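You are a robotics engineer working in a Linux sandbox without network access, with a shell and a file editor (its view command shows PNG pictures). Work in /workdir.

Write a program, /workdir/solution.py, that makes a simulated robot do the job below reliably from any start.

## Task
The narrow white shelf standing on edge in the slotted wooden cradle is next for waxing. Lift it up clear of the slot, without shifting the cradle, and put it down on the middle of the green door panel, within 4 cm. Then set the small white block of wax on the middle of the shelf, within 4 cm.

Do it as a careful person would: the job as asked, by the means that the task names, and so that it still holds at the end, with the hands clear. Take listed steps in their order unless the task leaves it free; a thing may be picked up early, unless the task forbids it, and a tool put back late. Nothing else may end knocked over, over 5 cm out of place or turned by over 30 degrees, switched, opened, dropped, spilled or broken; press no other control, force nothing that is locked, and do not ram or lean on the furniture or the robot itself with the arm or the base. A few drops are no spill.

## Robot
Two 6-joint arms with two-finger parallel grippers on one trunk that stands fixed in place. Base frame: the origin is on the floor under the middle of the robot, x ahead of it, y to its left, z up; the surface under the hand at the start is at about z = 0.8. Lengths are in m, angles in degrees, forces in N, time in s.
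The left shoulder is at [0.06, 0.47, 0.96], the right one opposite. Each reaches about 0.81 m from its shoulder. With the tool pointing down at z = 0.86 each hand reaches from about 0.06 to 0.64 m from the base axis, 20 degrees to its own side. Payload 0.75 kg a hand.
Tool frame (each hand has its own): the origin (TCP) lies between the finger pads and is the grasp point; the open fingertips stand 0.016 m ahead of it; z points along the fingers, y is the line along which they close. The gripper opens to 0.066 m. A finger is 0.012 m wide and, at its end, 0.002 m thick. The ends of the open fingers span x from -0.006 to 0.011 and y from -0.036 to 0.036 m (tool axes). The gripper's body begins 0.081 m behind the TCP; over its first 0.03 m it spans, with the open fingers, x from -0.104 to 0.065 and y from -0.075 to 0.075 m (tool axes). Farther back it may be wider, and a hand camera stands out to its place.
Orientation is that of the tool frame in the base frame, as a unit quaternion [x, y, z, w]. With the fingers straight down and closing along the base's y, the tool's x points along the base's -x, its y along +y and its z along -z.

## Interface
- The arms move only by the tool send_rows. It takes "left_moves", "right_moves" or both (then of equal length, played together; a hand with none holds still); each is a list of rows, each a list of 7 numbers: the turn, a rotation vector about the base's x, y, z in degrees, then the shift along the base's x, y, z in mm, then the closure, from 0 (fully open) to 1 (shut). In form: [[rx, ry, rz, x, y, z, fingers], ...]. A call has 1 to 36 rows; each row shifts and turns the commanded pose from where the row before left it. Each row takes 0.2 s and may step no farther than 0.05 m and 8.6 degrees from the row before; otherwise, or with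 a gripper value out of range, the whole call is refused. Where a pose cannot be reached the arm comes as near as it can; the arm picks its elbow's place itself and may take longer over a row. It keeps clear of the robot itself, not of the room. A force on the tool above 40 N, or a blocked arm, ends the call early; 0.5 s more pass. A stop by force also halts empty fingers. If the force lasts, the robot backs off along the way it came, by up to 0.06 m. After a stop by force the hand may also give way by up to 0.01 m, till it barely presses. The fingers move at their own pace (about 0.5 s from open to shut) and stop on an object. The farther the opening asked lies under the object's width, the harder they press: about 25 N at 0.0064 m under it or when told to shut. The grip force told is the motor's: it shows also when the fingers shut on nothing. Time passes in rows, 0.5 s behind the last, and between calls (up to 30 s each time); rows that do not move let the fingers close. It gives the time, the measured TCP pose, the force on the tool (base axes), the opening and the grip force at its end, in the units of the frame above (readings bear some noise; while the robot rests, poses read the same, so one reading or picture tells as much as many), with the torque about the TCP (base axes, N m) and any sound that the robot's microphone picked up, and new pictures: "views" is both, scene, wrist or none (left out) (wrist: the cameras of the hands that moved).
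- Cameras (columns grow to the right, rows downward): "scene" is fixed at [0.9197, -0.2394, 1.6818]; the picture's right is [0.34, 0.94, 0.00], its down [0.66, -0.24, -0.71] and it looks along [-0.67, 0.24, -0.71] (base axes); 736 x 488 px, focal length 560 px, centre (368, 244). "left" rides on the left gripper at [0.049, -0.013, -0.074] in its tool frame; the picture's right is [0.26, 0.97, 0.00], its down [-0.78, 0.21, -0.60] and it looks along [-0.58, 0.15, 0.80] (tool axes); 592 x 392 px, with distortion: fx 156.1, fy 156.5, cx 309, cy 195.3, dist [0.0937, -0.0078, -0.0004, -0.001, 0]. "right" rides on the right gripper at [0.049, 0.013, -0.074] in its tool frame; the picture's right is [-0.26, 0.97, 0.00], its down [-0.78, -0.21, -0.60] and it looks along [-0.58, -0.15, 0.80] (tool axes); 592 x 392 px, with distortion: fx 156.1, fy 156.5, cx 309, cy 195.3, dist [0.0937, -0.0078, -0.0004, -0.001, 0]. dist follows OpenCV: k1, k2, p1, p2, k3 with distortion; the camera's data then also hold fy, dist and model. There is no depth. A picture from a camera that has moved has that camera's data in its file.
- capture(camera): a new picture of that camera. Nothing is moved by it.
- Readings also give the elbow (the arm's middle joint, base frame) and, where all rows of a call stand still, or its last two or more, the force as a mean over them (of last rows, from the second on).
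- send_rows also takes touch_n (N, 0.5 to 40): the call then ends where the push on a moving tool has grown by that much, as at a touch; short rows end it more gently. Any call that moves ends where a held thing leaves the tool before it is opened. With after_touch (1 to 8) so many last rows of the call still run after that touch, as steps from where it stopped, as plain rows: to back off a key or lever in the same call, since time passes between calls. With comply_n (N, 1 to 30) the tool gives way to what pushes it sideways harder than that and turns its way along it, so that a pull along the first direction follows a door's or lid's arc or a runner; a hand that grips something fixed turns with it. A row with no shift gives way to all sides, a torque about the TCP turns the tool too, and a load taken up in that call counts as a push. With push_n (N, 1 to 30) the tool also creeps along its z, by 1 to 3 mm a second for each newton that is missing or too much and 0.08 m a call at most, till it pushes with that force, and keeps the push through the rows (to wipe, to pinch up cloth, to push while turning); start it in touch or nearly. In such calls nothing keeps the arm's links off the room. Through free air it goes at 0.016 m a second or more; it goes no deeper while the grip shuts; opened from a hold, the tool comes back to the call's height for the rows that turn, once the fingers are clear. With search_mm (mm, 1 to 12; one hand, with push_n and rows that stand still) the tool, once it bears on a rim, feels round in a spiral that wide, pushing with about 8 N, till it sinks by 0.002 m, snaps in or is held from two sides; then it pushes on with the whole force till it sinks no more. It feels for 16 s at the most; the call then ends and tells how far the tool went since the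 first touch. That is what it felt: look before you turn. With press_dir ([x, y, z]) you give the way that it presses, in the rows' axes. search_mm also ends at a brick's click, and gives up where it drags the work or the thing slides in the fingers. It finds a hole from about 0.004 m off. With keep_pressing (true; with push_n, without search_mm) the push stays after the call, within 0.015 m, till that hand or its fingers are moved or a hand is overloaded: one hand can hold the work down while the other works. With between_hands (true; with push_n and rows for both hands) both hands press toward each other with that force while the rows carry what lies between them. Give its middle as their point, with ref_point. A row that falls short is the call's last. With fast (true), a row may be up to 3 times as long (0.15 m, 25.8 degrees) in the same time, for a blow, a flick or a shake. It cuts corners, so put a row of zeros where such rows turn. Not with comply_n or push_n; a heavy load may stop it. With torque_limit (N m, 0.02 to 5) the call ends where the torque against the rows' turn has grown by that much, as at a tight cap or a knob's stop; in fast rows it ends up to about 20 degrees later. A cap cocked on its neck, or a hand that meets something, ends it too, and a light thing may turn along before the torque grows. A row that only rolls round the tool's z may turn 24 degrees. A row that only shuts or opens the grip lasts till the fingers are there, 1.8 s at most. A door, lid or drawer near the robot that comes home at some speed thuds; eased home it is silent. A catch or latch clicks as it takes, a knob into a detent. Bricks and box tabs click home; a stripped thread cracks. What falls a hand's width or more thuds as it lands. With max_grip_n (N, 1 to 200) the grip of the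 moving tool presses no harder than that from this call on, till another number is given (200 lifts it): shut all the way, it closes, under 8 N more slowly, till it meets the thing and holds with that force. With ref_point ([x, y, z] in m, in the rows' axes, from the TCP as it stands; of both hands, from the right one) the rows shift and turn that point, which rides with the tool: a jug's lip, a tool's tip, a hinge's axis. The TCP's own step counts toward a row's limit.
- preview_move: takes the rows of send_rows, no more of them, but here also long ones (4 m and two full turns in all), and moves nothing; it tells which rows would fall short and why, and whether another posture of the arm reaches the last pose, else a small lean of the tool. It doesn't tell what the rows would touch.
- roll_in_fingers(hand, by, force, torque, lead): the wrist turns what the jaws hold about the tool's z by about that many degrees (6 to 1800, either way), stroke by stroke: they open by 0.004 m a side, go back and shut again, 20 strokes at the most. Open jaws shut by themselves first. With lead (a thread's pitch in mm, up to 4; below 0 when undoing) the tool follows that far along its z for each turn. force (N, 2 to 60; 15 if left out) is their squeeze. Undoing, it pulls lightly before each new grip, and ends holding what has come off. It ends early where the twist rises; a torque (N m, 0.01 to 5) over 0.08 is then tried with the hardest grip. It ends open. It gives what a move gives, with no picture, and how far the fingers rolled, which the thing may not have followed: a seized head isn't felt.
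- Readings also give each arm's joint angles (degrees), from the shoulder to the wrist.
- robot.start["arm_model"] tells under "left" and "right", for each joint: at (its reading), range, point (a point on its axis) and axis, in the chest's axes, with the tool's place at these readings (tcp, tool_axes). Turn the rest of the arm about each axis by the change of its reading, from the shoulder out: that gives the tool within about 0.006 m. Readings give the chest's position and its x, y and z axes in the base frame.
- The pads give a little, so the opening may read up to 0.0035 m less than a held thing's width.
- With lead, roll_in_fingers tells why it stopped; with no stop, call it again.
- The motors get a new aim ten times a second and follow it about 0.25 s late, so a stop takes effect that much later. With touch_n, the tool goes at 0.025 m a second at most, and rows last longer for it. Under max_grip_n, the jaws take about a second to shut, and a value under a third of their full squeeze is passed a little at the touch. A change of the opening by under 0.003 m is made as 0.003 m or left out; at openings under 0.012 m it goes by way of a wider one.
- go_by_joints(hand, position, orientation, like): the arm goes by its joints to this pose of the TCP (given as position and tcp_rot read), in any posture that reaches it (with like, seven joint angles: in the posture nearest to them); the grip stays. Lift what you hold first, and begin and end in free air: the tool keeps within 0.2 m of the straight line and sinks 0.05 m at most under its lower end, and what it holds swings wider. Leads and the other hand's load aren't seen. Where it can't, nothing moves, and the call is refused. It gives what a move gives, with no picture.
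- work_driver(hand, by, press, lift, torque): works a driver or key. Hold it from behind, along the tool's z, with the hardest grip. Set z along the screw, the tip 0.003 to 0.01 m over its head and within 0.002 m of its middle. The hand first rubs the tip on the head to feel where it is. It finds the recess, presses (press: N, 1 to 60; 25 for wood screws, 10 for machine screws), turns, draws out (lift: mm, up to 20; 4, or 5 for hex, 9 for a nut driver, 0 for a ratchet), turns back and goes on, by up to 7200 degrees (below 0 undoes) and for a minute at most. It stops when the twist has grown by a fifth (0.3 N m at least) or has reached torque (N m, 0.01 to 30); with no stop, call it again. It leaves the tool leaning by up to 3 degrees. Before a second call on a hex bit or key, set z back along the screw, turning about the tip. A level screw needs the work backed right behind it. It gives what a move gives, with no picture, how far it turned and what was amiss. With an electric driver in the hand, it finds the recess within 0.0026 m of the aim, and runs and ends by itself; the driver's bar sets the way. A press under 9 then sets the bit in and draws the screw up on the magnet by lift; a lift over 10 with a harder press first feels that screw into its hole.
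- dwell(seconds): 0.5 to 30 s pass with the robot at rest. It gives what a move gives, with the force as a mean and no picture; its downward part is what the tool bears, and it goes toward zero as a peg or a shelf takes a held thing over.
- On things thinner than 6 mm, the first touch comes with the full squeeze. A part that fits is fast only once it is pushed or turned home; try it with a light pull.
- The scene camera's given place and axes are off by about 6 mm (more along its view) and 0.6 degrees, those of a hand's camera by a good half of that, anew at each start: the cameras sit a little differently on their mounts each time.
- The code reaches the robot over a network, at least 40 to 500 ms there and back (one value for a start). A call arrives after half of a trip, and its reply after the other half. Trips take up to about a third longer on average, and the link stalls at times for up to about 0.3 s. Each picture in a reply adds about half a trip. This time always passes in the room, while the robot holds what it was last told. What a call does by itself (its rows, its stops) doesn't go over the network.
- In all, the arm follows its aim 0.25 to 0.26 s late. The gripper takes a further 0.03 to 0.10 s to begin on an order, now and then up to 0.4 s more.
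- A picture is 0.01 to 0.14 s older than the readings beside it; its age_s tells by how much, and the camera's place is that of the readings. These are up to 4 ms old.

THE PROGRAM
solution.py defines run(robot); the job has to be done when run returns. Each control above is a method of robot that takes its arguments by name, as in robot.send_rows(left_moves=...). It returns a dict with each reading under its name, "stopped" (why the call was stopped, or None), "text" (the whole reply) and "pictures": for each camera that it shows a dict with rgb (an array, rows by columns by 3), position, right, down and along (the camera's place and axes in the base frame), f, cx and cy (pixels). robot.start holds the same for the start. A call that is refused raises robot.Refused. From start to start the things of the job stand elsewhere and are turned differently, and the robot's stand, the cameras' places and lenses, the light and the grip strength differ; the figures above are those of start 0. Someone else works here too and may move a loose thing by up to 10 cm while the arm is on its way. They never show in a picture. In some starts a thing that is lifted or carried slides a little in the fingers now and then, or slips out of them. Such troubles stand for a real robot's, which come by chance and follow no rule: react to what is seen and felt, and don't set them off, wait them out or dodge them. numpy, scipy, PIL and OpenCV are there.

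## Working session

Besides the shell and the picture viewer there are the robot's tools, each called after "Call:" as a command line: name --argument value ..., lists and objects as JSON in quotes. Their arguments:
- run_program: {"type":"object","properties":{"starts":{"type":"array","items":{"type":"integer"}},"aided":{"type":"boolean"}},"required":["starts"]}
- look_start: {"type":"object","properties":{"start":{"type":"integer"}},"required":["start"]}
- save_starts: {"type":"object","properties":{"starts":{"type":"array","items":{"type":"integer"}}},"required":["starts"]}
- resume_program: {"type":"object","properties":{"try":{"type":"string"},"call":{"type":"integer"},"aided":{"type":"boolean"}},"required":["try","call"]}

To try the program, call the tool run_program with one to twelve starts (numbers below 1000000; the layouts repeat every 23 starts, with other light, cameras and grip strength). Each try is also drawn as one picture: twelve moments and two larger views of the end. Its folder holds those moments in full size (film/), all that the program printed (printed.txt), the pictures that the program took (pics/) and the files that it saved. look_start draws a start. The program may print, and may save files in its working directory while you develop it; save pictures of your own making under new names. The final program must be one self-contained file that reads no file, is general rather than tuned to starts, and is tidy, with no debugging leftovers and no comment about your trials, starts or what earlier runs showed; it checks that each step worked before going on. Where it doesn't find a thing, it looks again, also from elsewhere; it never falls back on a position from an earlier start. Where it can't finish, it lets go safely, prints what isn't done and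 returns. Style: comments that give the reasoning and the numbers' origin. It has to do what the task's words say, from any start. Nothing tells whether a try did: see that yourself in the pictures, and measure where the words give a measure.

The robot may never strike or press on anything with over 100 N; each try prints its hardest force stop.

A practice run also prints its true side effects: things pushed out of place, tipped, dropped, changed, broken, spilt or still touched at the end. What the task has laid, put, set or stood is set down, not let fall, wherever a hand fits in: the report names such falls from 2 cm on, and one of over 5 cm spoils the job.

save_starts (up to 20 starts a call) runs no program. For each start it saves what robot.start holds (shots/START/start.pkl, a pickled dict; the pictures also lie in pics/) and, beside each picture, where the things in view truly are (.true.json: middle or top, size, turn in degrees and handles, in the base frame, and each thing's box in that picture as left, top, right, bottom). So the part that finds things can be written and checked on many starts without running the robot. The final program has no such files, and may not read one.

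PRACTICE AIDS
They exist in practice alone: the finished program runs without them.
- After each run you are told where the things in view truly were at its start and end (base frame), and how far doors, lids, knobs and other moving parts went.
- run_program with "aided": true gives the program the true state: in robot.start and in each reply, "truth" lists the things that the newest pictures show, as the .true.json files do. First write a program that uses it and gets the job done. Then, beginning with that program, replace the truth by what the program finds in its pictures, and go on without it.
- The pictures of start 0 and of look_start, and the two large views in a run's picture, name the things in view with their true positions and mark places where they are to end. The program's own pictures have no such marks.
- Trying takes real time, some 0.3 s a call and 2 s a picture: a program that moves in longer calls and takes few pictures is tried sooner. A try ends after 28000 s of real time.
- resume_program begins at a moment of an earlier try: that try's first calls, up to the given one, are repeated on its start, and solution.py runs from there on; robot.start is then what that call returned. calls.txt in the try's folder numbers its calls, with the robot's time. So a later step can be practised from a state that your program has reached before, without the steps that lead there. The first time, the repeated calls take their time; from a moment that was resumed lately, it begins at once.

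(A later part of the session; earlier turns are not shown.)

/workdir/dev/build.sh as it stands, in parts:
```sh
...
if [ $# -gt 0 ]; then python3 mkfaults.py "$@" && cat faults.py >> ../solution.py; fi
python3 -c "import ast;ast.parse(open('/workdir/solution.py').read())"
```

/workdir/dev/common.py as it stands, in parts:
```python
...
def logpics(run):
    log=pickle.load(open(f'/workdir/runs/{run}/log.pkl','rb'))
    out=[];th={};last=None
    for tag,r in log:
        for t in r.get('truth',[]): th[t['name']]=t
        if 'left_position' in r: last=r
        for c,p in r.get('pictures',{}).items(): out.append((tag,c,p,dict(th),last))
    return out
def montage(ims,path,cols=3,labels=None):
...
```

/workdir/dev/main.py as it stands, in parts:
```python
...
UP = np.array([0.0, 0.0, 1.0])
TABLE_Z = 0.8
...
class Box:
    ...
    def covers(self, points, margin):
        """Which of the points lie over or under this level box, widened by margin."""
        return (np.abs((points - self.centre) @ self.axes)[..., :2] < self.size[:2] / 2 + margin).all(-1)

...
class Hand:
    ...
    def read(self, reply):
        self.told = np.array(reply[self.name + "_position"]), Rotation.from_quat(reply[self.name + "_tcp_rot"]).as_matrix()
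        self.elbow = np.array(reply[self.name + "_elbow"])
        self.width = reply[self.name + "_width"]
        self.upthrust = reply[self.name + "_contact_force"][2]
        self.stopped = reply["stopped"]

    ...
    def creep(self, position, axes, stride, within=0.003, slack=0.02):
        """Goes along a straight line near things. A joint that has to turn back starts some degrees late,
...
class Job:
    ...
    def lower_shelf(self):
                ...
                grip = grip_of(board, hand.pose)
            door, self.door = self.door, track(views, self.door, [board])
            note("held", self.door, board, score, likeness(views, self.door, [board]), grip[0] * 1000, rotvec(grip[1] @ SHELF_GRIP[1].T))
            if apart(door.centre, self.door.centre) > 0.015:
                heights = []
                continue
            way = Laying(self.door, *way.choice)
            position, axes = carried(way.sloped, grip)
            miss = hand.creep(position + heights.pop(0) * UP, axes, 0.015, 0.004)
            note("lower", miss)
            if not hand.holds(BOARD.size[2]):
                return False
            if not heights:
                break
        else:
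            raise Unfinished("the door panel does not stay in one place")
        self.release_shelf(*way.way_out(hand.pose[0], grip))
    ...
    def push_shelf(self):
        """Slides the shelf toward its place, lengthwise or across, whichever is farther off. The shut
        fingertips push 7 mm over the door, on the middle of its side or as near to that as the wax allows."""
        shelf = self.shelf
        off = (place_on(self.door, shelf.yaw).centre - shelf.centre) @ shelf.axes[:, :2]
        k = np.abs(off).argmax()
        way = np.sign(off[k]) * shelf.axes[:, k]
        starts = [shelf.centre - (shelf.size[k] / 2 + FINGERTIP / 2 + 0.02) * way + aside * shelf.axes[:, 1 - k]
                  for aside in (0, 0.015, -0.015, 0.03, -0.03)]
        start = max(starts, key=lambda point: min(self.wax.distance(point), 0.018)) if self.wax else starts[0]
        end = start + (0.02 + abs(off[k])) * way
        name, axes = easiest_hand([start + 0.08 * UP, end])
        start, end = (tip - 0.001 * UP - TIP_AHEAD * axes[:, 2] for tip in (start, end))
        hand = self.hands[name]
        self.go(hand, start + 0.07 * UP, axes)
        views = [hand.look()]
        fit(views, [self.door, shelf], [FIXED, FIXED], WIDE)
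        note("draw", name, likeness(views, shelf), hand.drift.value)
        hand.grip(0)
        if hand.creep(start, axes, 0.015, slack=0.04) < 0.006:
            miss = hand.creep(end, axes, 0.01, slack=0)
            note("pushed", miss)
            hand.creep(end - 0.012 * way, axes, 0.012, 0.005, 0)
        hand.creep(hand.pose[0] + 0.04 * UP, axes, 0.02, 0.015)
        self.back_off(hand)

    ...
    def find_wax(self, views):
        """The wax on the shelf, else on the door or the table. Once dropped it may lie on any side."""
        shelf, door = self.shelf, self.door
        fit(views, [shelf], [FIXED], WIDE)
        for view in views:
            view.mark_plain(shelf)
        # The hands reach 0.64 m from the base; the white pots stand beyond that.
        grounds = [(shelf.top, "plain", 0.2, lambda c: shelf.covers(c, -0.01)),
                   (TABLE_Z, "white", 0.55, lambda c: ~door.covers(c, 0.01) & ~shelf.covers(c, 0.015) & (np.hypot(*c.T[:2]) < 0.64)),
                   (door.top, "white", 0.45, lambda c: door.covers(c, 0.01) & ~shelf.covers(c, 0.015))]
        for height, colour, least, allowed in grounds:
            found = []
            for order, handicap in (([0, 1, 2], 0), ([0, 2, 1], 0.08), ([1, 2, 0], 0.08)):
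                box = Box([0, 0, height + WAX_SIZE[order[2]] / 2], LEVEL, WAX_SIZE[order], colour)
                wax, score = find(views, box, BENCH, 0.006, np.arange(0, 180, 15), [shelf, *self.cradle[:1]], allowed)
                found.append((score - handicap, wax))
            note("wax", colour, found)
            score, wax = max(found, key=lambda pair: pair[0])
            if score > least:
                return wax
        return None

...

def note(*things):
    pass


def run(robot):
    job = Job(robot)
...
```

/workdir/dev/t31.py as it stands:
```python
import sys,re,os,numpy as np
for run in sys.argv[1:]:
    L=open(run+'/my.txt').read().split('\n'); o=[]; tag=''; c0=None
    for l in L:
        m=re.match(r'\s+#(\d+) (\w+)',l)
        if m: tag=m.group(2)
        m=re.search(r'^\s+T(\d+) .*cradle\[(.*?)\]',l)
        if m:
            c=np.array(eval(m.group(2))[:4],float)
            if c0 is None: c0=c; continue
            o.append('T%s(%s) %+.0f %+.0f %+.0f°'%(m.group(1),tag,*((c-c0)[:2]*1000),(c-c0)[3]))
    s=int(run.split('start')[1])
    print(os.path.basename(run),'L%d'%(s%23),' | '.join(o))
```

```bash
cd /workdir && python3 dev/t31.py runs/019*; for s in 58 101; do echo == $s; grep -v "^        #" runs/019_start$s/my.txt | sed -n 1,30p | cut -c1-220; done; grep -h "^tip" runs/019*/my.txt
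```

```text
019_start101 L9 T52(carry_shelf) +2 -6 +0°
019_start104 L12 T34(carry_shelf) -2 +0 -1°
019_start35 L12 T37(carry_shelf) +1 +0 +0°
019_start58 L12 T36(carry_shelf) -4 +1 +0°
019_start84 L15 T41(carry_shelf) +1 +0 +0°
019_start85 L16 T36(carry_shelf) +1 +0 +0°
019_start86 L17 T40(carry_shelf) -1 +0 +0°
019_start87 L18 
019_start88 L19 T36(carry_shelf) -1 +0 +0°
019_start89 L20 T36(carry_shelf) +1 +0 +0°
019_start90 L21 
019_start95 L3 T37(carry_shelf) +1 +0 -1°
== 58
door <0.425 -0.038 0.808 y174.7 t0.0,0.0> 0.6072
      T2 shelf[0.489, 0.22, 0.878, -90.0, 0] door[0.424, -0.037, 0.808, 175.0, 0] wax[0.36, 0.117, 0.812, -97.0, 0] cradle[0.489, 0.22, 0.83, -90.0, 0]
track <0.425 -0.038 0.808 y174.7 t0.0,0.0> 0.5989 <0.425 -0.038 0.808 y174.7 t0.0,0.0> 0.5938
watch <0.423 -0.036 0.808 y174.6 t0.0,0.0> (0.5888, 0.9102) [-0.1 2.1 1.8 0.1 0.0 -0.1] [0.1 -0.9 3.9 0.9 1.2 1.3]
shelf <0.489 0.222 0.878 y89.8 t0.0,90.0> 0.6901
tip [9.0 3.3 0.0] 0.7781
track <0.489 0.222 0.878 y89.8 t0.0,90.0> 0.5601 <0.485 0.222 0.878 y88.1 t0.0,90.0> 0.6158
wrist shelf <0.496 0.221 0.878 y90.6 t0.0,90.0> 0.6468
near shelf <0.488 0.221 0.878 y89.7 t-0.0,90.0> 0.8155 0.0009914 [0.1 -7.5 -10.6 3.6 2.3 -1.8]
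near shelf <0.488 0.221 0.878 y89.6 t0.0,90.0> 0.2882 0.00234 [0.1 -7.5 -12.3 3.4 2.0 -2.0]
at shelf 0.002853 [-1.0 0.2 -2.7]
lift 0.005238
      T36 shelf[0.422, -0.045, 0.92, -9.0, 54] cradle[0.485, 0.221, 0.83, -90.0, 0]
   guesses (0.7786, 0.7756, 0.78, 0.1939, 0.7785, 0.7786, 0.7776)
track <0.423 -0.036 0.808 y174.6 t0.0,0.0> 0.6818 <0.423 -0.036 0.808 y174.6 t0.0,0.0> 0.677
held <0.423 -0.036 0.808 y174.6 t0.0,0.0> <0.419 -0.049 0.927 y171.4 t1.7,33.9> 0.78 0.6818 [0.1 51.5 7.5] [-1.1 0.3 -4.1]
lower 0.001118
      T42 shelf[0.429, -0.029, 0.877, -6.0, 54]
   guesses (0.7422, 0.7418, 0.7402, 0.7425, 0.7418, 0.7398, 0.7423)
track <0.423 -0.036 0.808 y174.6 t0.0,0.0> 0.6434 <0.423 -0.036 0.808 y174.6 t0.0,0.0> 0.6329
held <0.423 -0.036 0.808 y174.6 t0.0,0.0> <0.428 -0.028 0.877 y173.2 t-2.8,37.1> 0.7425 0.6434 [4.0 48.1 8.5] [1.2 3.4 -3.4]
lower 0.001475
      T57 shelf[0.423, -0.03, 0.824, -4.0, 90]
flat <0.422 -0.028 0.824 y176.0 t0.0,0.0> 0.7682
track <0.423 -0.036 0.808 y174.6 t0.0,0.0> 0.5654 <0.423 -0.036 0.808 y174.5 t0.0,0.0> 0.5642
measured <0.423 -0.036 0.808 y174.6 t0.0,0.0> <0.422 -0.028 0.824 y176.0 t0.0,0.0> 0.007429 0.5654
wax plain ((0, None), (-0.08, None), (-0.08, None))
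wax white ((0.7506, <0.360 0.118 0.812 y83.1 t0.0,0.0>), (0.4007, <0.366 0.120 0.819 y0.2 t0.0,0.0>), (0.4391, <0.366 0.133 0.824 y-2.3 t0.0,0.0>))
plan left 263.1 20 True
wrist wax 0.11 <0.361 0.115 0.812 y81.0 t0.0,0.0> 0.5681
== 101
door <0.343 -0.030 0.808 y-0.1 t0.0,0.0> 0.9143
      T2 shelf[0.48, 0.23, 0.878, -90.0, 0] door[0.352, -0.03, 0.808, -1.0, 0] wax[0.359, 0.215, 0.812, 19.0, 0] cradle[0.48, 0.23, 0.83, -90.0, 0]
watch <0.346 -0.035 0.808 y0.0 t0.0,0.0> (0.852, 0.8703) [0.6 -0.6 -0.6 -0.2 -0.1 -0.0] [-0.3 0.3 0.8 1.2 -2.4 -1.3]
shelf <0.470 0.226 0.878 y90.7 t0.0,90.0> 0.5583
tip [4.5 4.0 0.0] 0.9101
track <0.470 0.226 0.878 y90.7 t0.0,90.0> 0.5586 <0.470 0.225 0.878 y90.6 t0.0,90.0> 0.5598
wrist shelf <0.468 0.224 0.878 y91.7 t0.0,90.0> 0.5282
near shelf <0.469 0.224 0.878 y91.2 t-0.0,90.0> 0.3646 0.002771 [0.3 -2.9 -0.4 0.6 -0.7 -0.5]
flat <0.239 0.102 0.824 y56.2 t0.0,0.0> 0.08565
shelf <0.470 0.226 0.878 y90.7 t0.0,90.0> 0.5562
tip [4.5 -0.5 0.0] 0.8634
track <0.470 0.226 0.878 y90.7 t0.0,90.0> 0.5599 <0.470 0.225 0.878 y90.6 t0.0,90.0> 0.5611
wrist shelf <0.473 0.224 0.878 y90.4 t0.0,90.0> 0.6225
near shelf <0.476 0.224 0.878 y90.8 t-0.0,90.0> 0.7961 0.002871 [-1.4 -0.5 -8.4 -1.6 -3.2 -0.2]
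near shelf <0.474 0.224 0.878 y92.9 t-0.0,90.0> 0.4913 0.0008051 [-1.0 -1.5 -8.2 -1.4 0.1 2.0]
at shelf 0.00178 [-0.2 -0.6 1.7]
lift 0.001122
      T52 shelf[0.358, -0.03, 0.909, 2.0, 51] cradle[0.482, 0.224, 0.83, -90.0, 0]
      T53 shelf[0.358, -0.031, 0.909, 2.0, 51]
   guesses (0.8534, 0.8536, 0.6057, 0.1213, 0.8532, 0.1454, 0.8548)
held <0.346 -0.035 0.808 y0.0 t0.0,0.0> <0.353 -0.040 0.916 y-174.7 t-3.1,36.0> 0.8548 0.7992 [-20.5 48.1 -3.2] [0.8 -3.7 9.3]
lower 0.001393
      T57 shelf[0.371, -0.025, 0.871, -9.0, 52]
      T58 shelf[0.371, -0.025, 0.872, -9.0, 52]
   guesses (0.8522, 0.854, 0.851, 0.8512, 0.8519, 0.8515, 0.8534)
track <0.346 -0.035 0.808 y0.0 t0.0,0.0> 0.7073 <0.346 -0.035 0.808 y0.1 t0.0,0.0> 0.7059
held <0.346 -0.035 0.808 y0.0 t0.0,0.0> <0.366 -0.032 0.877 y174.6 t-1.6,36.8> 0.854 0.7073 [-18.4 49.5 -1.3] [2.7 -2.5 9.7]
lower 0.0007068
      T74 shelf[0.368, -0.031, 0.824, -10.0, 90] door[0.352, -0.029, 0.808, -1.0, 0]
flat <0.362 -0.036 0.824 y170.9 t0.0,0.0> 0.87
tip [4.5 4.0 0.0] 0.9101
tip [4.5 -0.5 0.0] 0.8634
tip [8.5 1.5 0.0] 0.7953
tip [5.0 -3.7 0.0] 0.7328
tip [9.0 3.3 0.0] 0.7781
tip [6.5 1.8 0.0] 0.9037
tip [8.0 -6.2 0.0] 0.7887
tip [4.5 0.5 0.0] 0.919
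tip [5.0 0.3 0.0] 0.9442
tip [9.0 1.3 0.0] 0.8817
tip [9.5 -2.2 0.0] 0.6612
tip [7.0 3.0 0.0] 0.8855
tip [4.0 -2.0 0.0] 0.9027
```

```bash
cd /workdir && for s in 101 58; do echo == $s; sed -n '/^tip/,/carry_shelf/p' runs/019_start$s/my.txt | cut -c1-200 | tail -42; done
```

```text
== 101
near shelf <0.469 0.224 0.878 y91.2 t-0.0,90.0> 0.3646 0.002771 [0.3 -2.9 -0.4 0.6 -0.7 -0.5]
        #12 back_off left t35 p[0.4683, 0.2322, 0.981] w0.0660 F[-5.1, 1.4, -6.1]
        #13 back_off left t36 p[0.4687, 0.2378, 0.9942] w0.0660 F[5.6, -1.7, -5.9]
        #14 back_off left t38 p[0.4686, 0.2443, 1.0132] w0.0660 F[4.2, -2.1, -6.2]
        #15 back_off left t39 p[0.4698, 0.2442, 1.0937] w0.0660 F[-1.8, 0.0, -7.5]
        #16 rest left t43 p[0.3019, 0.46, 1.1141] w0.0660 F[11.7, -1.1, 5.1]
        #17 rest left t44 p[0.2978, 0.4619, 1.1005] w0.0660 F[11.5, -0.8, 7.1]
flat <0.239 0.102 0.824 y56.2 t0.0,0.0> 0.08565
shelf <0.470 0.226 0.878 y90.7 t0.0,90.0> 0.5562
        #20 take_shelf left t65 p[0.4644, 0.3282, 1.0413] w0.0660 F[-13.8, 1.1, -6.3]
        #21 align_camera left t66 p[0.4657, 0.3276, 1.0416] w0.0000 F[5.7, -0.5, 5.7]
        #23 align_camera left t68 p[0.4656, 0.3274, 1.0414] w0.0653 F[-5.6, 1.1, -2.2]
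tip [4.5 -0.5 0.0] 0.8634
track <0.470 0.226 0.878 y90.7 t0.0,90.0> 0.5599 <0.470 0.225 0.878 y90.6 t0.0,90.0> 0.5611
wrist shelf <0.473 0.224 0.878 y90.4 t0.0,90.0> 0.6225
        #26 take_shelf left t72 p[0.4742, 0.2273, 0.9725] w0.0653 F[-13.2, 5.1, -1.7]
        #27 take_shelf left t72 p[0.479, 0.2225, 0.9741] w0.0653 F[-15.5, 5.7, -4.4]
near shelf <0.476 0.224 0.878 y90.8 t-0.0,90.0> 0.7961 0.002871 [-1.4 -0.5 -8.4 -1.6 -3.2 -0.2]
        #29 take_shelf left t74 p[0.4776, 0.2239, 0.9385] w0.0653 F[2.1, 0.7, 5.7]
        #30 take_shelf left t75 p[0.4775, 0.2243, 0.9327] w0.0653 F[2.6, -0.7, 5.8]
near shelf <0.474 0.224 0.878 y92.9 t-0.0,90.0> 0.4913 0.0008051 [-1.0 -1.5 -8.2 -1.4 0.1 2.0]
        #32 take_shelf left t77 p[0.4745, 0.2265, 0.9086] w0.0653 F[11.4, -3.5, 0.2]
        #33 take_shelf left t78 p[0.4748, 0.2246, 0.9135] w0.0653 F[11.5, -5.2, -4.3]
        #34 take_shelf left t79 p[0.4747, 0.226, 0.919] w0.0653 F[3.9, -2.5, -6.6]
        #35 take_shelf left t80 p[0.4755, 0.2269, 0.921] w0.0653 F[1.3, 0.2, -7.9]
        #36 take_shelf left t81 p[0.4757, 0.2266, 0.9223] w0.0653 F[6.1, -1.3, -6.5]
        #37 take_shelf left t82 p[0.4752, 0.225, 0.9229] w0.0653 F[1.2, -0.2, -6.3]
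at shelf 0.00178 [-0.2 -0.6 1.7]
        #38 take_shelf left t83 p[0.4754, 0.2246, 0.9237] w0.0158 F[14.6, -4.2, -0.5]
        #39 lift_shelf left t84 p[0.474, 0.2249, 0.9243] w0.0158 F[-0.5, -1.0, -9.3]
        #40 lift_shelf left t85 p[0.4746, 0.2257, 0.9262] w0.0158 F[-0.2, 1.8, -14.5]
        #41 lift_shelf left t86 p[0.4752, 0.225, 0.929] w0.0158 F[2.8, 0.6, -15.5]
        #42 lift_shelf left t87 p[0.4768, 0.2246, 0.9364] w0.0158 F[1.8, -0.3, -15.4]
        #43 lift_shelf left t88 p[0.4759, 0.2242, 0.9429] w0.0158 F[6.1, -3.9, -13.0]
        #44 lift_shelf left t89 p[0.476, 0.2237, 0.9528] w0.0158 F[0.3, 0.1, -13.7]
        #45 lift_shelf left t90 p[0.4764, 0.2236, 0.9619] w0.0158 F[1.7, -0.2, -12.8]
        #46 lift_shelf left t91 p[0.4749, 0.2239, 0.9686] w0.0158 F[1.6, -1.5, -12.6]
        #47 lift_shelf left t92 p[0.4758, 0.2244, 0.9762] w0.0158 F[1.3, -1.5, -14.4]
        #48 lift_shelf left t93 p[0.4756, 0.2247, 0.9826] w0.0158 F[1.8, -0.1, -13.9]
lift 0.001122
        #49 lift_shelf left t95 p[0.4796, 0.2237, 1.0438] w0.0158 F[3.6, -0.3, -11.7]
        #50 carry_shelf left t102 p[0.3634, -0.0021, 0.9677] w0.0158 F[1.7, 2.2, 0.3]
== 58
tip [9.0 3.3 0.0] 0.7781
track <0.489 0.222 0.878 y89.8 t0.0,90.0> 0.5601 <0.485 0.222 0.878 y88.1 t0.0,90.0> 0.6158
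wrist shelf <0.496 0.221 0.878 y90.6 t0.0,90.0> 0.6468
        #10 take_shelf left t32 p[0.4902, 0.2277, 0.9832] w0.0656 F[2.3, 0.0, 5.9]
        #11 take_shelf left t33 p[0.4909, 0.2243, 0.9778] w0.0656 F[0.1, 0.9, 6.1]
near shelf <0.488 0.221 0.878 y89.7 t-0.0,90.0> 0.8155 0.0009914 [0.1 -7.5 -10.6 3.6 2.3 -1.8]
        #13 take_shelf left t35 p[0.4875, 0.2261, 0.9362] w0.0656 F[2.8, -2.2, 6.9]
near shelf <0.488 0.221 0.878 y89.6 t0.0,90.0> 0.2882 0.00234 [0.1 -7.5 -12.3 3.4 2.0 -2.0]
        #15 take_shelf left t37 p[0.4882, 0.2269, 0.924] w0.0656 F[3.5, -1.1, 6.9]
        #16 take_shelf left t38 p[0.4884, 0.228, 0.9238] w0.0656 F[-0.7, 0.0, 4.5]
        #17 take_shelf left t39 p[0.4883, 0.2282, 0.9235] w0.0656 F[4.1, -2.1, 4.0]
        #18 take_shelf left t40 p[0.4879, 0.2302, 0.9221] w0.0656 F[9.9, -2.3, 3.8]
        #19 take_shelf left t41 p[0.4876, 0.2295, 0.9221] w0.0656 F[-0.4, 0.5, -0.6]
        #20 take_shelf left t42 p[0.4873, 0.2285, 0.9226] w0.0656 F[1.4, 0.2, 0.4]
at shelf 0.002853 [-1.0 0.2 -2.7]
        #21 take_shelf left t43 p[0.4875, 0.2285, 0.9233] w0.0157 F[-12.1, 2.8, -0.3]
        #22 lift_shelf left t44 p[0.4861, 0.2293, 0.9234] w0.0157 F[-8.4, 2.1, -4.2]
        #23 lift_shelf left t45 p[0.4862, 0.2291, 0.9248] w0.0157 F[-7.0, 2.8, -6.5]
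        #24 lift_shelf left t46 p[0.4868, 0.2281, 0.9265] w0.0157 F[-4.3, 3.0, -11.7]
        #25 lift_shelf left t47 p[0.4877, 0.2278, 0.9297] w0.0157 F[5.4, -1.4, -12.2]
        #26 lift_shelf left t48 p[0.4879, 0.227, 0.9358] w0.0157 F[-1.0, -0.9, -15.9]
        #27 lift_shelf left t49 p[0.4887, 0.2278, 0.9425] w0.0157 F[3.3, -1.3, -13.6]
        #28 lift_shelf left t50 p[0.4885, 0.2293, 0.9495] w0.0157 F[-0.4, -1.7, -14.7]
        #29 lift_shelf left t51 p[0.4883, 0.2283, 0.9593] w0.0157 F[8.3, -3.3, -9.9]
        #30 lift_shelf left t52 p[0.4866, 0.2289, 0.9647] w0.0157 F[1.1, -1.5, -14.6]
        #31 lift_shelf left t53 p[0.4879, 0.2283, 0.9723] w0.0157 F[-1.0, -0.2, -16.1]
        #32 lift_shelf left t54 p[0.4897, 0.2297, 0.9787] w0.0157 F[-0.2, -0.1, -15.2]
lift 0.005238
        #33 lift_shelf left t56 p[0.4912, 0.2252, 1.0429] w0.0157 F[0.3, 0.0, -14.6]
        #34 carry_shelf left t62 p[0.4234, 0.0002, 0.9729] w0.0157 F[3.0, -1.6, 3.0]
```

```bash
cd /workdir/dev && cat > t41.py <<'EOF'
from common import *
import sys
ims=[];lab=[]
for run in sys.argv[1:]:
    for tag,c,p,th,last in logpics(run):
        if tag=='take_shelf' and c=='left': ims.append(p['rgb']);lab.append(run)
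montage(ims,'/tmp/a.png',3,lab)
EOF
python3 t41.py 019_start101 019_start58
```

```text
(no output)
```

View /tmp/a.png

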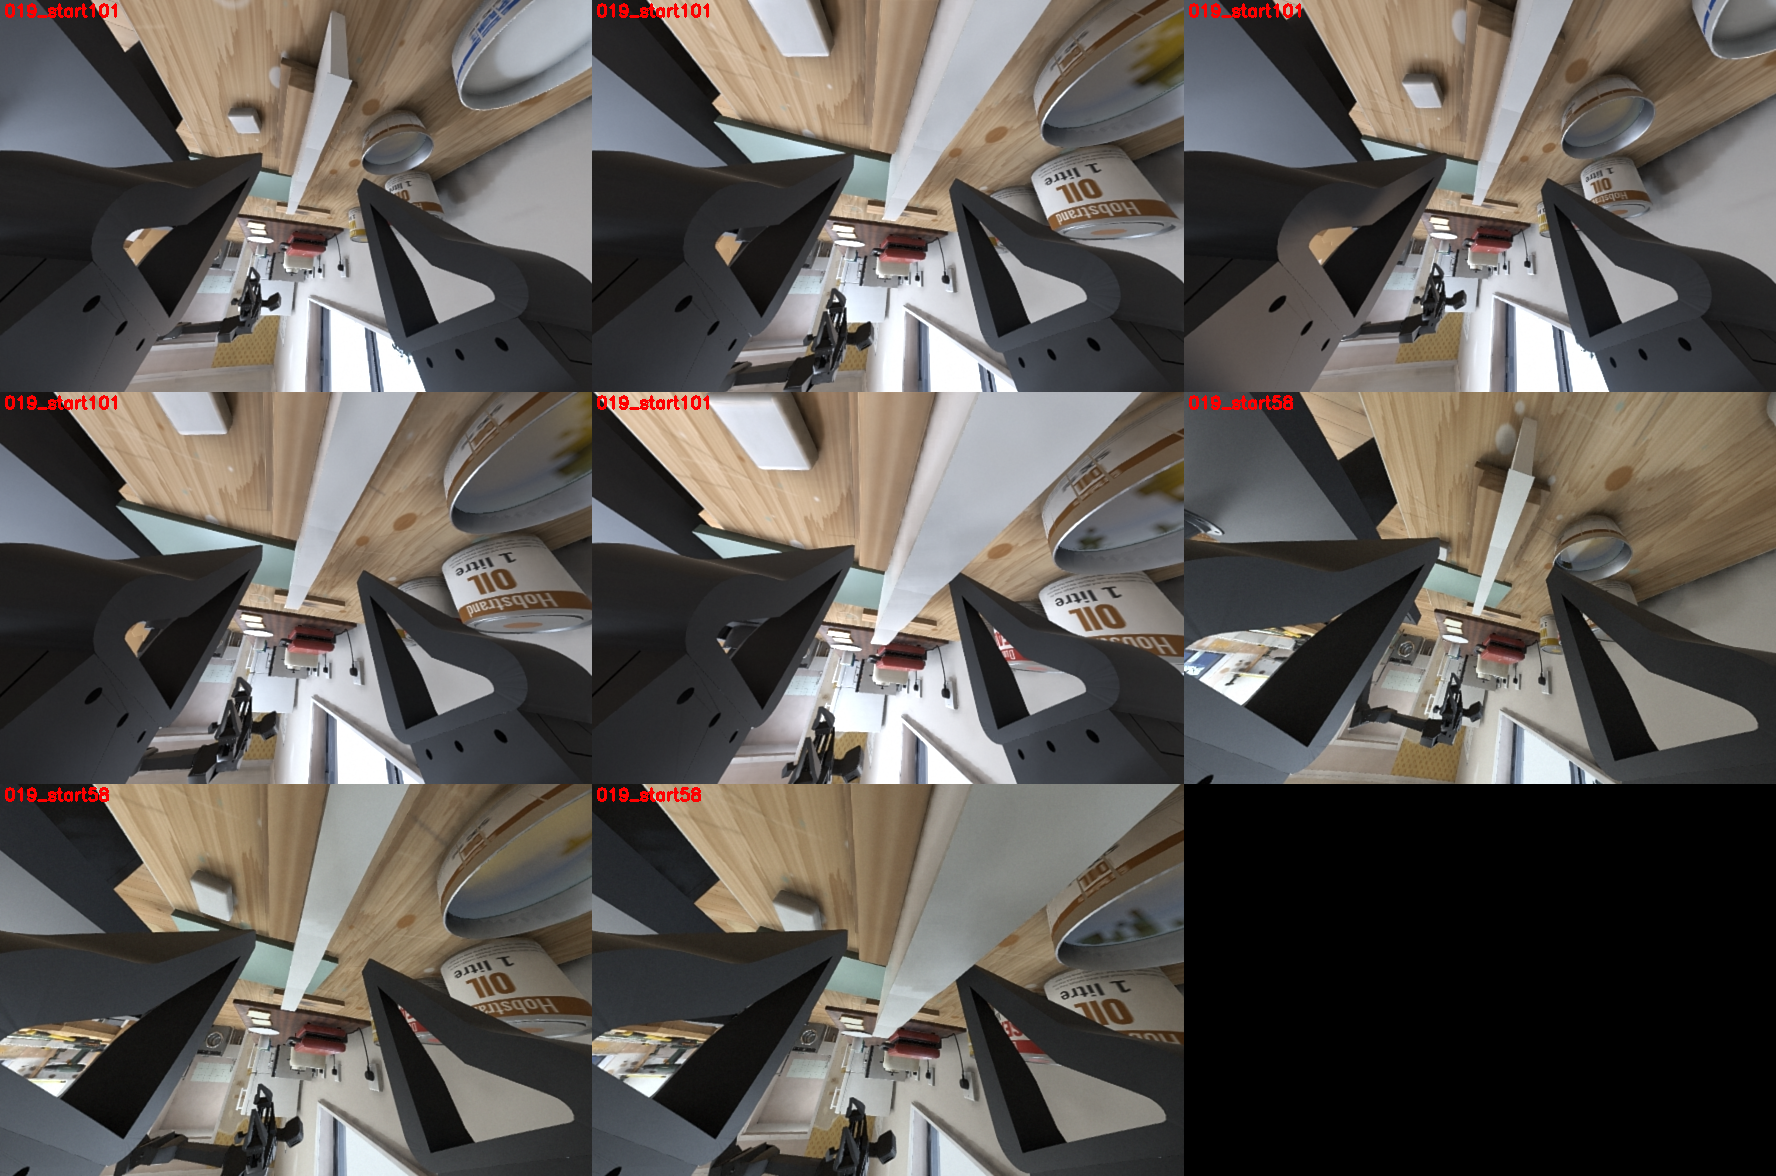

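```bash
cd /workdir/dev && cat > final.py <<'EOF'
"""Makes the clean solution.py from main.py."""
import re, ast
s = open('/workdir/dev/main.py').read()
s = s.replace('def note(*things):\n    pass\n\n\n', '')
s = ''.join(l for l in s.splitlines(True) if not re.match(r'\s*note\(', l))
for old, new in [
    ('            miss = hand.creep(position + heights.pop(0) * UP', '            hand.creep(position + heights.pop(0) * UP'),
    ('            miss = hand.creep(end, axes, 0.01, slack=0)', '            hand.creep(end, axes, 0.01, slack=0)'),
]:
    assert s.count(old) == 1, old
    s = s.replace(old, new)
assert 'note' not in s
ast.parse(s)
open('/workdir/solution.py', 'w').write(s)
EOF
python3 final.py && cd .. && wc solution.py && (python3 -m pyflakes solution.py || true) && awk 'length>130{print FILENAME": "FNR": "length}' solution.py; python3 - <<'EOF'
import ast,collections,re
src=open('/workdir/solution.py').read(); t=ast.parse(src)
# unused locals / names
for f in ast.walk(t):
    if isinstance(f,ast.FunctionDef):
        st={n.id for n in ast.walk(f) if isinstance(n,ast.Name) and isinstance(n.ctx,ast.Store)}|{a.arg for a in f.args.args}
        ld={n.id for n in ast.walk(f) if isinstance(n,ast.Name) and isinstance(n.ctx,ast.Load)}
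        if st-ld-{'_','self'}: print(f.name,st-ld)
names=[n.name for n in ast.walk(t) if isinstance(n,(ast.FunctionDef,ast.ClassDef))]+[n.id for a in t.body if isinstance(a,ast.Assign) for x in a.targets for n in ast.walk(x) if isinstance(n,ast.Name)]
print([n for n in names if len(re.findall(r'\b'+n+r'\b',src))<2])
attrs={n.attr for n in ast.walk(t) if isinstance(n,ast.Attribute) and isinstance(n.ctx,ast.Store)}-{n.attr for n in ast.walk(t) if isinstance(n,ast.Attribute) and isinstance(n.ctx,ast.Load)}
print(attrs)
EOF
```

```text
 1166  7772 59138 solution.py
solution.py: 1026: 133
['run']
set()
python3.13: No module named pyflakes
```

```bash
cd /workdir/dev && python3 - <<'EOF'
s=open('main.py').read()
old='''        # The hands reach 0.64 m from the base; the white pots stand beyond that.
        grounds = [(shelf.top, "plain", 0.2, lambda c: shelf.covers(c, -0.01)),
                   (TABLE_Z, "white", 0.55, lambda c: ~door.covers(c, 0.01) & ~shelf.covers(c, 0.015) & (np.hypot(*c.T[:2]) < 0.64)),
'''
new='''        # Each ground: its height, the colour to look for, the least likeness, and where it lies.
        # The hands reach 0.64 m from the base, so white things beyond that are left alone.
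        grounds = [(shelf.top, "plain", 0.2, lambda c: shelf.covers(c, -0.01)),
                   (TABLE_Z, "white", 0.55,
                    lambda c: ~door.covers(c, 0.01) & ~shelf.covers(c, 0.015) & (np.hypot(*c.T[:2]) < 0.64)),
'''
assert old in s
s=s.replace(old,new)
open('main.py','w').write(s)
EOF
python3 final.py; grep -n "note\|pickle\|open(" ../solution.py; cp ../solution.py clean_v6.py; md5sum ../solution.py
```

```text
f3cad57dc4e99cc1820fa3f04bbfbca2  ../solution.py
```

Call:
run_program --starts '[115,116,117,118,119,120,121,122,123,124,125,126]'

```text
start 115: the program ran to its end; ended at 123 s after 93 calls; force stops 0; side effects: none; picture: runs/020_start115/film.png
truly, at the start (base frame, m): narrow shelf middle [0.48, 0.311, 0.878], turned -90.0 degrees; small door middle [0.345, -0.039, 0.808], turned -90.0 degrees; wax block middle [0.278, 0.306, 0.812], turned 39.0 degrees; slice of bread middle [0.34, -0.479, 0.807]; slice of bread middle [0.35, -0.619, 0.807]; edging cradle middle [0.48, 0.311, 0.83], turned -90.0 degrees; sandwich press plate middle [0.673, -0.65, 0.893], turned to -0.0 degrees (shut 0.0, open 100.0); sandwich press middle [0.696, -0.65, 0.834], turned -90.0 degrees; side plate middle [0.36, -0.83, 0.81], turned -180.0 degrees; pot of worktop oil middle [0.65, 0.341, 0.833], turned -90.0 degrees
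truly, at the end (base frame, m): narrow shelf middle [0.338, -0.043, 0.824], turned -91.0 degrees; small door middle [0.345, -0.039, 0.808], turned -90.0 degrees; wax block middle [0.333, -0.043, 0.844], turned -60.0 degrees; slice of bread middle [0.34, -0.479, 0.807]; pencilled batten middle [0.56, -0.119, 0.809], turned -180.0 degrees; edging cradle middle [0.48, 0.311, 0.83], turned -90.0 degrees; slice of bread middle [0.35, -0.619, 0.807]
truly, parts that move: sandwich press plate turns from 0 (shut) to 100 (open) degrees: -0 at the start, -0 to -0 on the way, -0 at the end

start 116: the program ran to its end; ended at 270 s after 151 calls; force stops 0; side effects: none; picture: runs/020_start116/film.png
truly, at the start (base frame, m): narrow shelf middle [0.53, 0.18, 0.878], turned -90.0 degrees; small door middle [0.395, -0.17, 0.808], turned -90.0 degrees; wax block middle [0.366, 0.064, 0.812], turned -94.0 degrees; edging cradle middle [0.53, 0.18, 0.83], turned -90.0 degrees; pot of worktop oil middle [0.7, 0.21, 0.833], turned -90.0 degrees
truly, at the end (base frame, m): narrow shelf middle [0.382, -0.165, 0.824], turned -91.0 degrees; small door middle [0.395, -0.17, 0.808], turned -90.0 degrees; wax block middle [0.38, -0.159, 0.844], turned -131.0 degrees; slice of bread middle [0.39, -0.479, 0.807]; pencilled batten middle [0.61, -0.25, 0.809], turned 180.0 degrees; slice of bread middle [0.399, -0.619, 0.807]; sandwich press plate middle [0.723, -0.65, 0.893], turned to -0.0 degrees (shut 0.0, open 100.0)
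truly, parts that move: sandwich press plate turns from 0 (shut) to 100 (open) degrees: -0 at the start, -0 to -0 on the way, -0 at the end

start 117: the program ran to its end; ended at 148 s after 97 calls; force stops 0; side effects: none; picture: runs/020_start117/film.png
truly, at the start (base frame, m): narrow shelf middle [0.48, 0.143, 0.878], turned -90.0 degrees; small door middle [0.345, -0.207, 0.808], turned -90.0 degrees; wax block middle [0.366, 0.104, 0.812], turned 52.0 degrees; edging cradle middle [0.48, 0.143, 0.83], turned -90.0 degrees; pot of worktop oil middle [0.65, 0.173, 0.833], turned -90.0 degrees; pencilled batten middle [0.56, -0.287, 0.809], turned 180.0 degrees
truly, at the end (base frame, m): narrow shelf middle [0.345, -0.207, 0.824], turned -107.0 degrees; small door middle [0.345, -0.207, 0.808], turned -90.0 degrees; wax block middle [0.348, -0.201, 0.844], turned 41.0 degrees; slice of bread middle [0.34, -0.529, 0.807]; pencilled batten middle [0.56, -0.287, 0.809], turned 180.0 degrees; slice of bread middle [0.349, -0.669, 0.807]; sandwich press plate middle [0.673, -0.7, 0.893], turned to -0.0 degrees (shut 0.0, open 100.0)
truly, parts that move: sandwich press plate turns from 0 (shut) to 100 (open) degrees: -0 at the start, -0 to -0 on the way, -0 at the end

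start 118: the program ran to its end; ended at 153 s after 93 calls; force stops 0; side effects: none; picture: runs/020_start118/film.png
truly, at the start (base frame, m): narrow shelf middle [0.48, 0.217, 0.878], turned -90.0 degrees; small door middle [0.347, -0.052, 0.808], turned 175.0 degrees; wax block middle [0.323, 0.227, 0.812], turned -121.0 degrees; edging cradle middle [0.48, 0.217, 0.83], turned -90.0 degrees; pencilled batten middle [0.56, -0.213, 0.809], turned 180.0 degrees; pot of worktop oil middle [0.65, 0.247, 0.833], turned -90.0 degrees; paint pot middle [0.68, 0.42, 0.833], turned -90.0 degrees
truly, at the end (base frame, m): narrow shelf middle [0.361, -0.045, 0.824], turned -5.0 degrees; small door middle [0.347, -0.052, 0.808], turned 175.0 degrees; wax block middle [0.356, -0.042, 0.844], turned -64.0 degrees; pencilled batten middle [0.56, -0.213, 0.809], turned 180.0 degrees; slice of bread middle [0.34, -0.529, 0.807]; edging cradle middle [0.48, 0.217, 0.83], turned -90.0 degrees

start 119: the program ran to its end; ended at 148 s after 97 calls; force stops 0; side effects: none; picture: runs/020_start119/film.png
truly, at the start (base frame, m): narrow shelf middle [0.478, 0.22, 0.878], turned -90.0 degrees; small door middle [0.343, -0.13, 0.808], turned -90.0 degrees; wax block middle [0.343, 0.192, 0.812], turned 33.0 degrees; edging cradle middle [0.478, 0.22, 0.83], turned -90.0 degrees; pot of worktop oil middle [0.648, 0.25, 0.833], turned -90.0 degrees; pencilled batten middle [0.558, -0.21, 0.809], turned 180.0 degrees
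truly, at the end (base frame, m): narrow shelf middle [0.332, -0.128, 0.824], turned -91.0 degrees; small door middle [0.343, -0.13, 0.808], turned -90.0 degrees; wax block middle [0.325, -0.137, 0.844], turned -70.0 degrees; slice of bread middle [0.39, -0.479, 0.807]; pencilled batten middle [0.558, -0.21, 0.809], turned 180.0 degrees; slice of bread middle [0.399, -0.619, 0.807]; edging cradle middle [0.477, 0.22, 0.83], turned -90.0 degrees

start 120: the program ran to its end; ended at 143 s after 91 calls; force stops 0; side effects: none; picture: runs/020_start120/film.png
truly, at the start (base frame, m): narrow shelf middle [0.48, 0.132, 0.878], turned -90.0 degrees; small door middle [0.345, -0.218, 0.808], turned -90.0 degrees; wax block middle [0.334, 0.085, 0.812], turned -15.0 degrees; edging cradle middle [0.48, 0.132, 0.83], turned -90.0 degrees; pot of worktop oil middle [0.65, 0.162, 0.833], turned -90.0 degrees
truly, at the end (base frame, m): narrow shelf middle [0.338, -0.214, 0.824], turned -108.0 degrees; small door middle [0.345, -0.218, 0.808], turned -90.0 degrees; wax block middle [0.339, -0.209, 0.844], turned -48.0 degrees; slice of bread middle [0.34, -0.529, 0.807]; pencilled batten middle [0.56, -0.298, 0.809], turned 180.0 degrees; slice of bread middle [0.349, -0.669, 0.807]; sandwich press plate middle [0.673, -0.7, 0.893], turned to -0.0 degrees (shut 0.0, open 100.0)
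truly, parts that move: sandwich press plate turns from 0 (shut) to 100 (open) degrees: -0 at the start, -0 to -0 on the way, -0 at the end

start 121: the program ran to its end; ended at 157 s after 93 calls; force stops 0; side effects: none; picture: runs/020_start121/film.png
truly, at the start (base frame, m): narrow shelf middle [0.48, 0.251, 0.878], turned -90.0 degrees; small door middle [0.316, -0.121, 0.808], turned 95.0 degrees; wax block middle [0.426, 0.094, 0.812], turned 123.0 degrees; edging cradle middle [0.48, 0.251, 0.83], turned -90.0 degrees; pencilled batten middle [0.56, -0.179, 0.809], turned -180.0 degrees; pot of worktop oil middle [0.65, 0.281, 0.833], turned -90.0 degrees
truly, at the end (base frame, m): narrow shelf middle [0.3, -0.123, 0.824], turned -85.0 degrees; small door middle [0.316, -0.121, 0.808], turned 95.0 degrees; wax block middle [0.303, -0.118, 0.844], turned 22.0 degrees; slice of bread middle [0.34, -0.479, 0.807]; pencilled batten middle [0.56, -0.179, 0.809], turned -180.0 degrees; edging cradle middle [0.479, 0.251, 0.83], turned -90.0 degrees; slice of bread middle [0.35, -0.619, 0.807]

start 122: the program ran to its end; ended at 123 s after 96 calls; force stops 0; side effects: none; picture: runs/020_start122/film.png
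truly, at the start (base frame, m): narrow shelf middle [0.48, 0.235, 0.878], turned -90.0 degrees; small door middle [0.345, -0.115, 0.808], turned -90.0 degrees; wax block middle [0.366, 0.104, 0.812], turned 92.0 degrees; edging cradle middle [0.48, 0.235, 0.83], turned -90.0 degrees; pencilled batten middle [0.56, -0.195, 0.809], turned 180.0 degrees
truly, at the end (base frame, m): narrow shelf middle [0.34, -0.119, 0.824], turned -90.0 degrees; small door middle [0.345, -0.115, 0.808], turned -90.0 degrees; wax block middle [0.346, -0.116, 0.844], turned 52.0 degrees; slice of bread middle [0.34, -0.529, 0.807]; pencilled batten middle [0.56, -0.195, 0.809], turned 180.0 degrees; edging cradle middle [0.479, 0.235, 0.83], turned -90.0 degrees; slice of bread middle [0.349, -0.669, 0.807]

start 123: the program ran to its end; ended at 125 s after 95 calls; force stops 0; side effects: none; picture: runs/020_start123/film.png
truly, at the start (base frame, m): narrow shelf middle [0.53, 0.243, 0.878], turned -90.0 degrees; small door middle [0.395, -0.107, 0.808], turned -90.0 degrees; wax block middle [0.364, 0.103, 0.812], turned 177.0 degrees; edging cradle middle [0.53, 0.243, 0.83], turned -90.0 degrees; pencilled batten middle [0.61, -0.187, 0.809], turned -180.0 degrees
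truly, at the end (base frame, m): narrow shelf middle [0.396, -0.106, 0.824], turned -90.0 degrees; small door middle [0.395, -0.107, 0.808], turned -90.0 degrees; wax block middle [0.401, -0.104, 0.844], turned 133.0 degrees; slice of bread middle [0.39, -0.529, 0.807]; pencilled batten middle [0.61, -0.187, 0.809], turned -180.0 degrees; edging cradle middle [0.524, 0.243, 0.83], turned -90.0 degrees; slice of bread middle [0.4, -0.669, 0.807]

start 124: the program ran to its end; ended at 151 s after 96 calls; force stops 0; side effects: none; picture: runs/020_start124/film.png
truly, at the start (base frame, m): narrow shelf middle [0.48, 0.23, 0.878], turned -90.0 degrees; small door middle [0.352, -0.03, 0.808], turned -1.0 degrees; wax block middle [0.359, 0.215, 0.812], turned 19.0 degrees; edging cradle middle [0.48, 0.23, 0.83], turned -90.0 degrees; pencilled batten middle [0.56, -0.2, 0.809], turned 180.0 degrees; pot of worktop oil middle [0.65, 0.26, 0.833], turned -90.0 degrees; paint pot middle [0.68, 0.42, 0.833], turned -90.0 degrees
truly, at the end (base frame, m): narrow shelf middle [0.368, -0.029, 0.824], turned -10.0 degrees; small door middle [0.352, -0.03, 0.808], turned -1.0 degrees; wax block middle [0.367, -0.048, 0.844], turned -61.0 degrees; pencilled batten middle [0.56, -0.2, 0.809], turned 180.0 degrees; edging cradle middle [0.477, 0.23, 0.83], turned -90.0 degrees; slice of bread middle [0.34, -0.529, 0.807]

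start 125: the program ran to its end; ended at 145 s after 106 calls; force stops 0; side effects: none; picture: runs/020_start125/film.png
truly, at the start (base frame, m): narrow shelf middle [0.48, 0.261, 0.878], turned -90.0 degrees; small door middle [0.345, -0.089, 0.808], turned -90.0 degrees; wax block middle [0.37, 0.143, 0.812], turned -160.0 degrees; edging cradle middle [0.48, 0.261, 0.83], turned -90.0 degrees; pot of worktop oil middle [0.65, 0.291, 0.833], turned -90.0 degrees; pencilled batten middle [0.56, -0.169, 0.809], turned 180.0 degrees; paint pot middle [0.68, 0.42, 0.833], turned -90.0 degrees
truly, at the end (base frame, m): narrow shelf middle [0.34, -0.093, 0.824], turned -90.0 degrees; small door middle [0.345, -0.089, 0.808], turned -90.0 degrees; wax block middle [0.333, -0.103, 0.844], turned 116.0 degrees; slice of bread middle [0.34, -0.529, 0.807]; pencilled batten middle [0.56, -0.169, 0.809], turned 180.0 degrees; edging cradle middle [0.478, 0.261, 0.83], turned -90.0 degrees

start 126: the program ran to its end; ended at 129 s after 94 calls; force stops 0; side effects: none; picture: runs/020_start126/film.png
truly, at the start (base frame, m): narrow shelf middle [0.48, 0.231, 0.878], turned -90.0 degrees; small door middle [0.345, -0.119, 0.808], turned -90.0 degrees; wax block middle [0.349, 0.249, 0.812], turned 27.0 degrees; edging cradle middle [0.48, 0.231, 0.83], turned -90.0 degrees; pot of worktop oil middle [0.65, 0.261, 0.833], turned -90.0 degrees; paint pot middle [0.68, 0.42, 0.833], turned -90.0 degrees; pencilled batten middle [0.56, -0.199, 0.809], turned 180.0 degrees
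truly, at the end (base frame, m): narrow shelf middle [0.334, -0.12, 0.824], turned -90.0 degrees; small door middle [0.345, -0.119, 0.808], turned -90.0 degrees; wax block middle [0.341, -0.111, 0.844], turned -66.0 degrees; slice of bread middle [0.34, -0.529, 0.807]; pencilled batten middle [0.56, -0.199, 0.809], turned 180.0 degrees; edging cradle middle [0.48, 0.231, 0.83], turned -90.0 degrees
```

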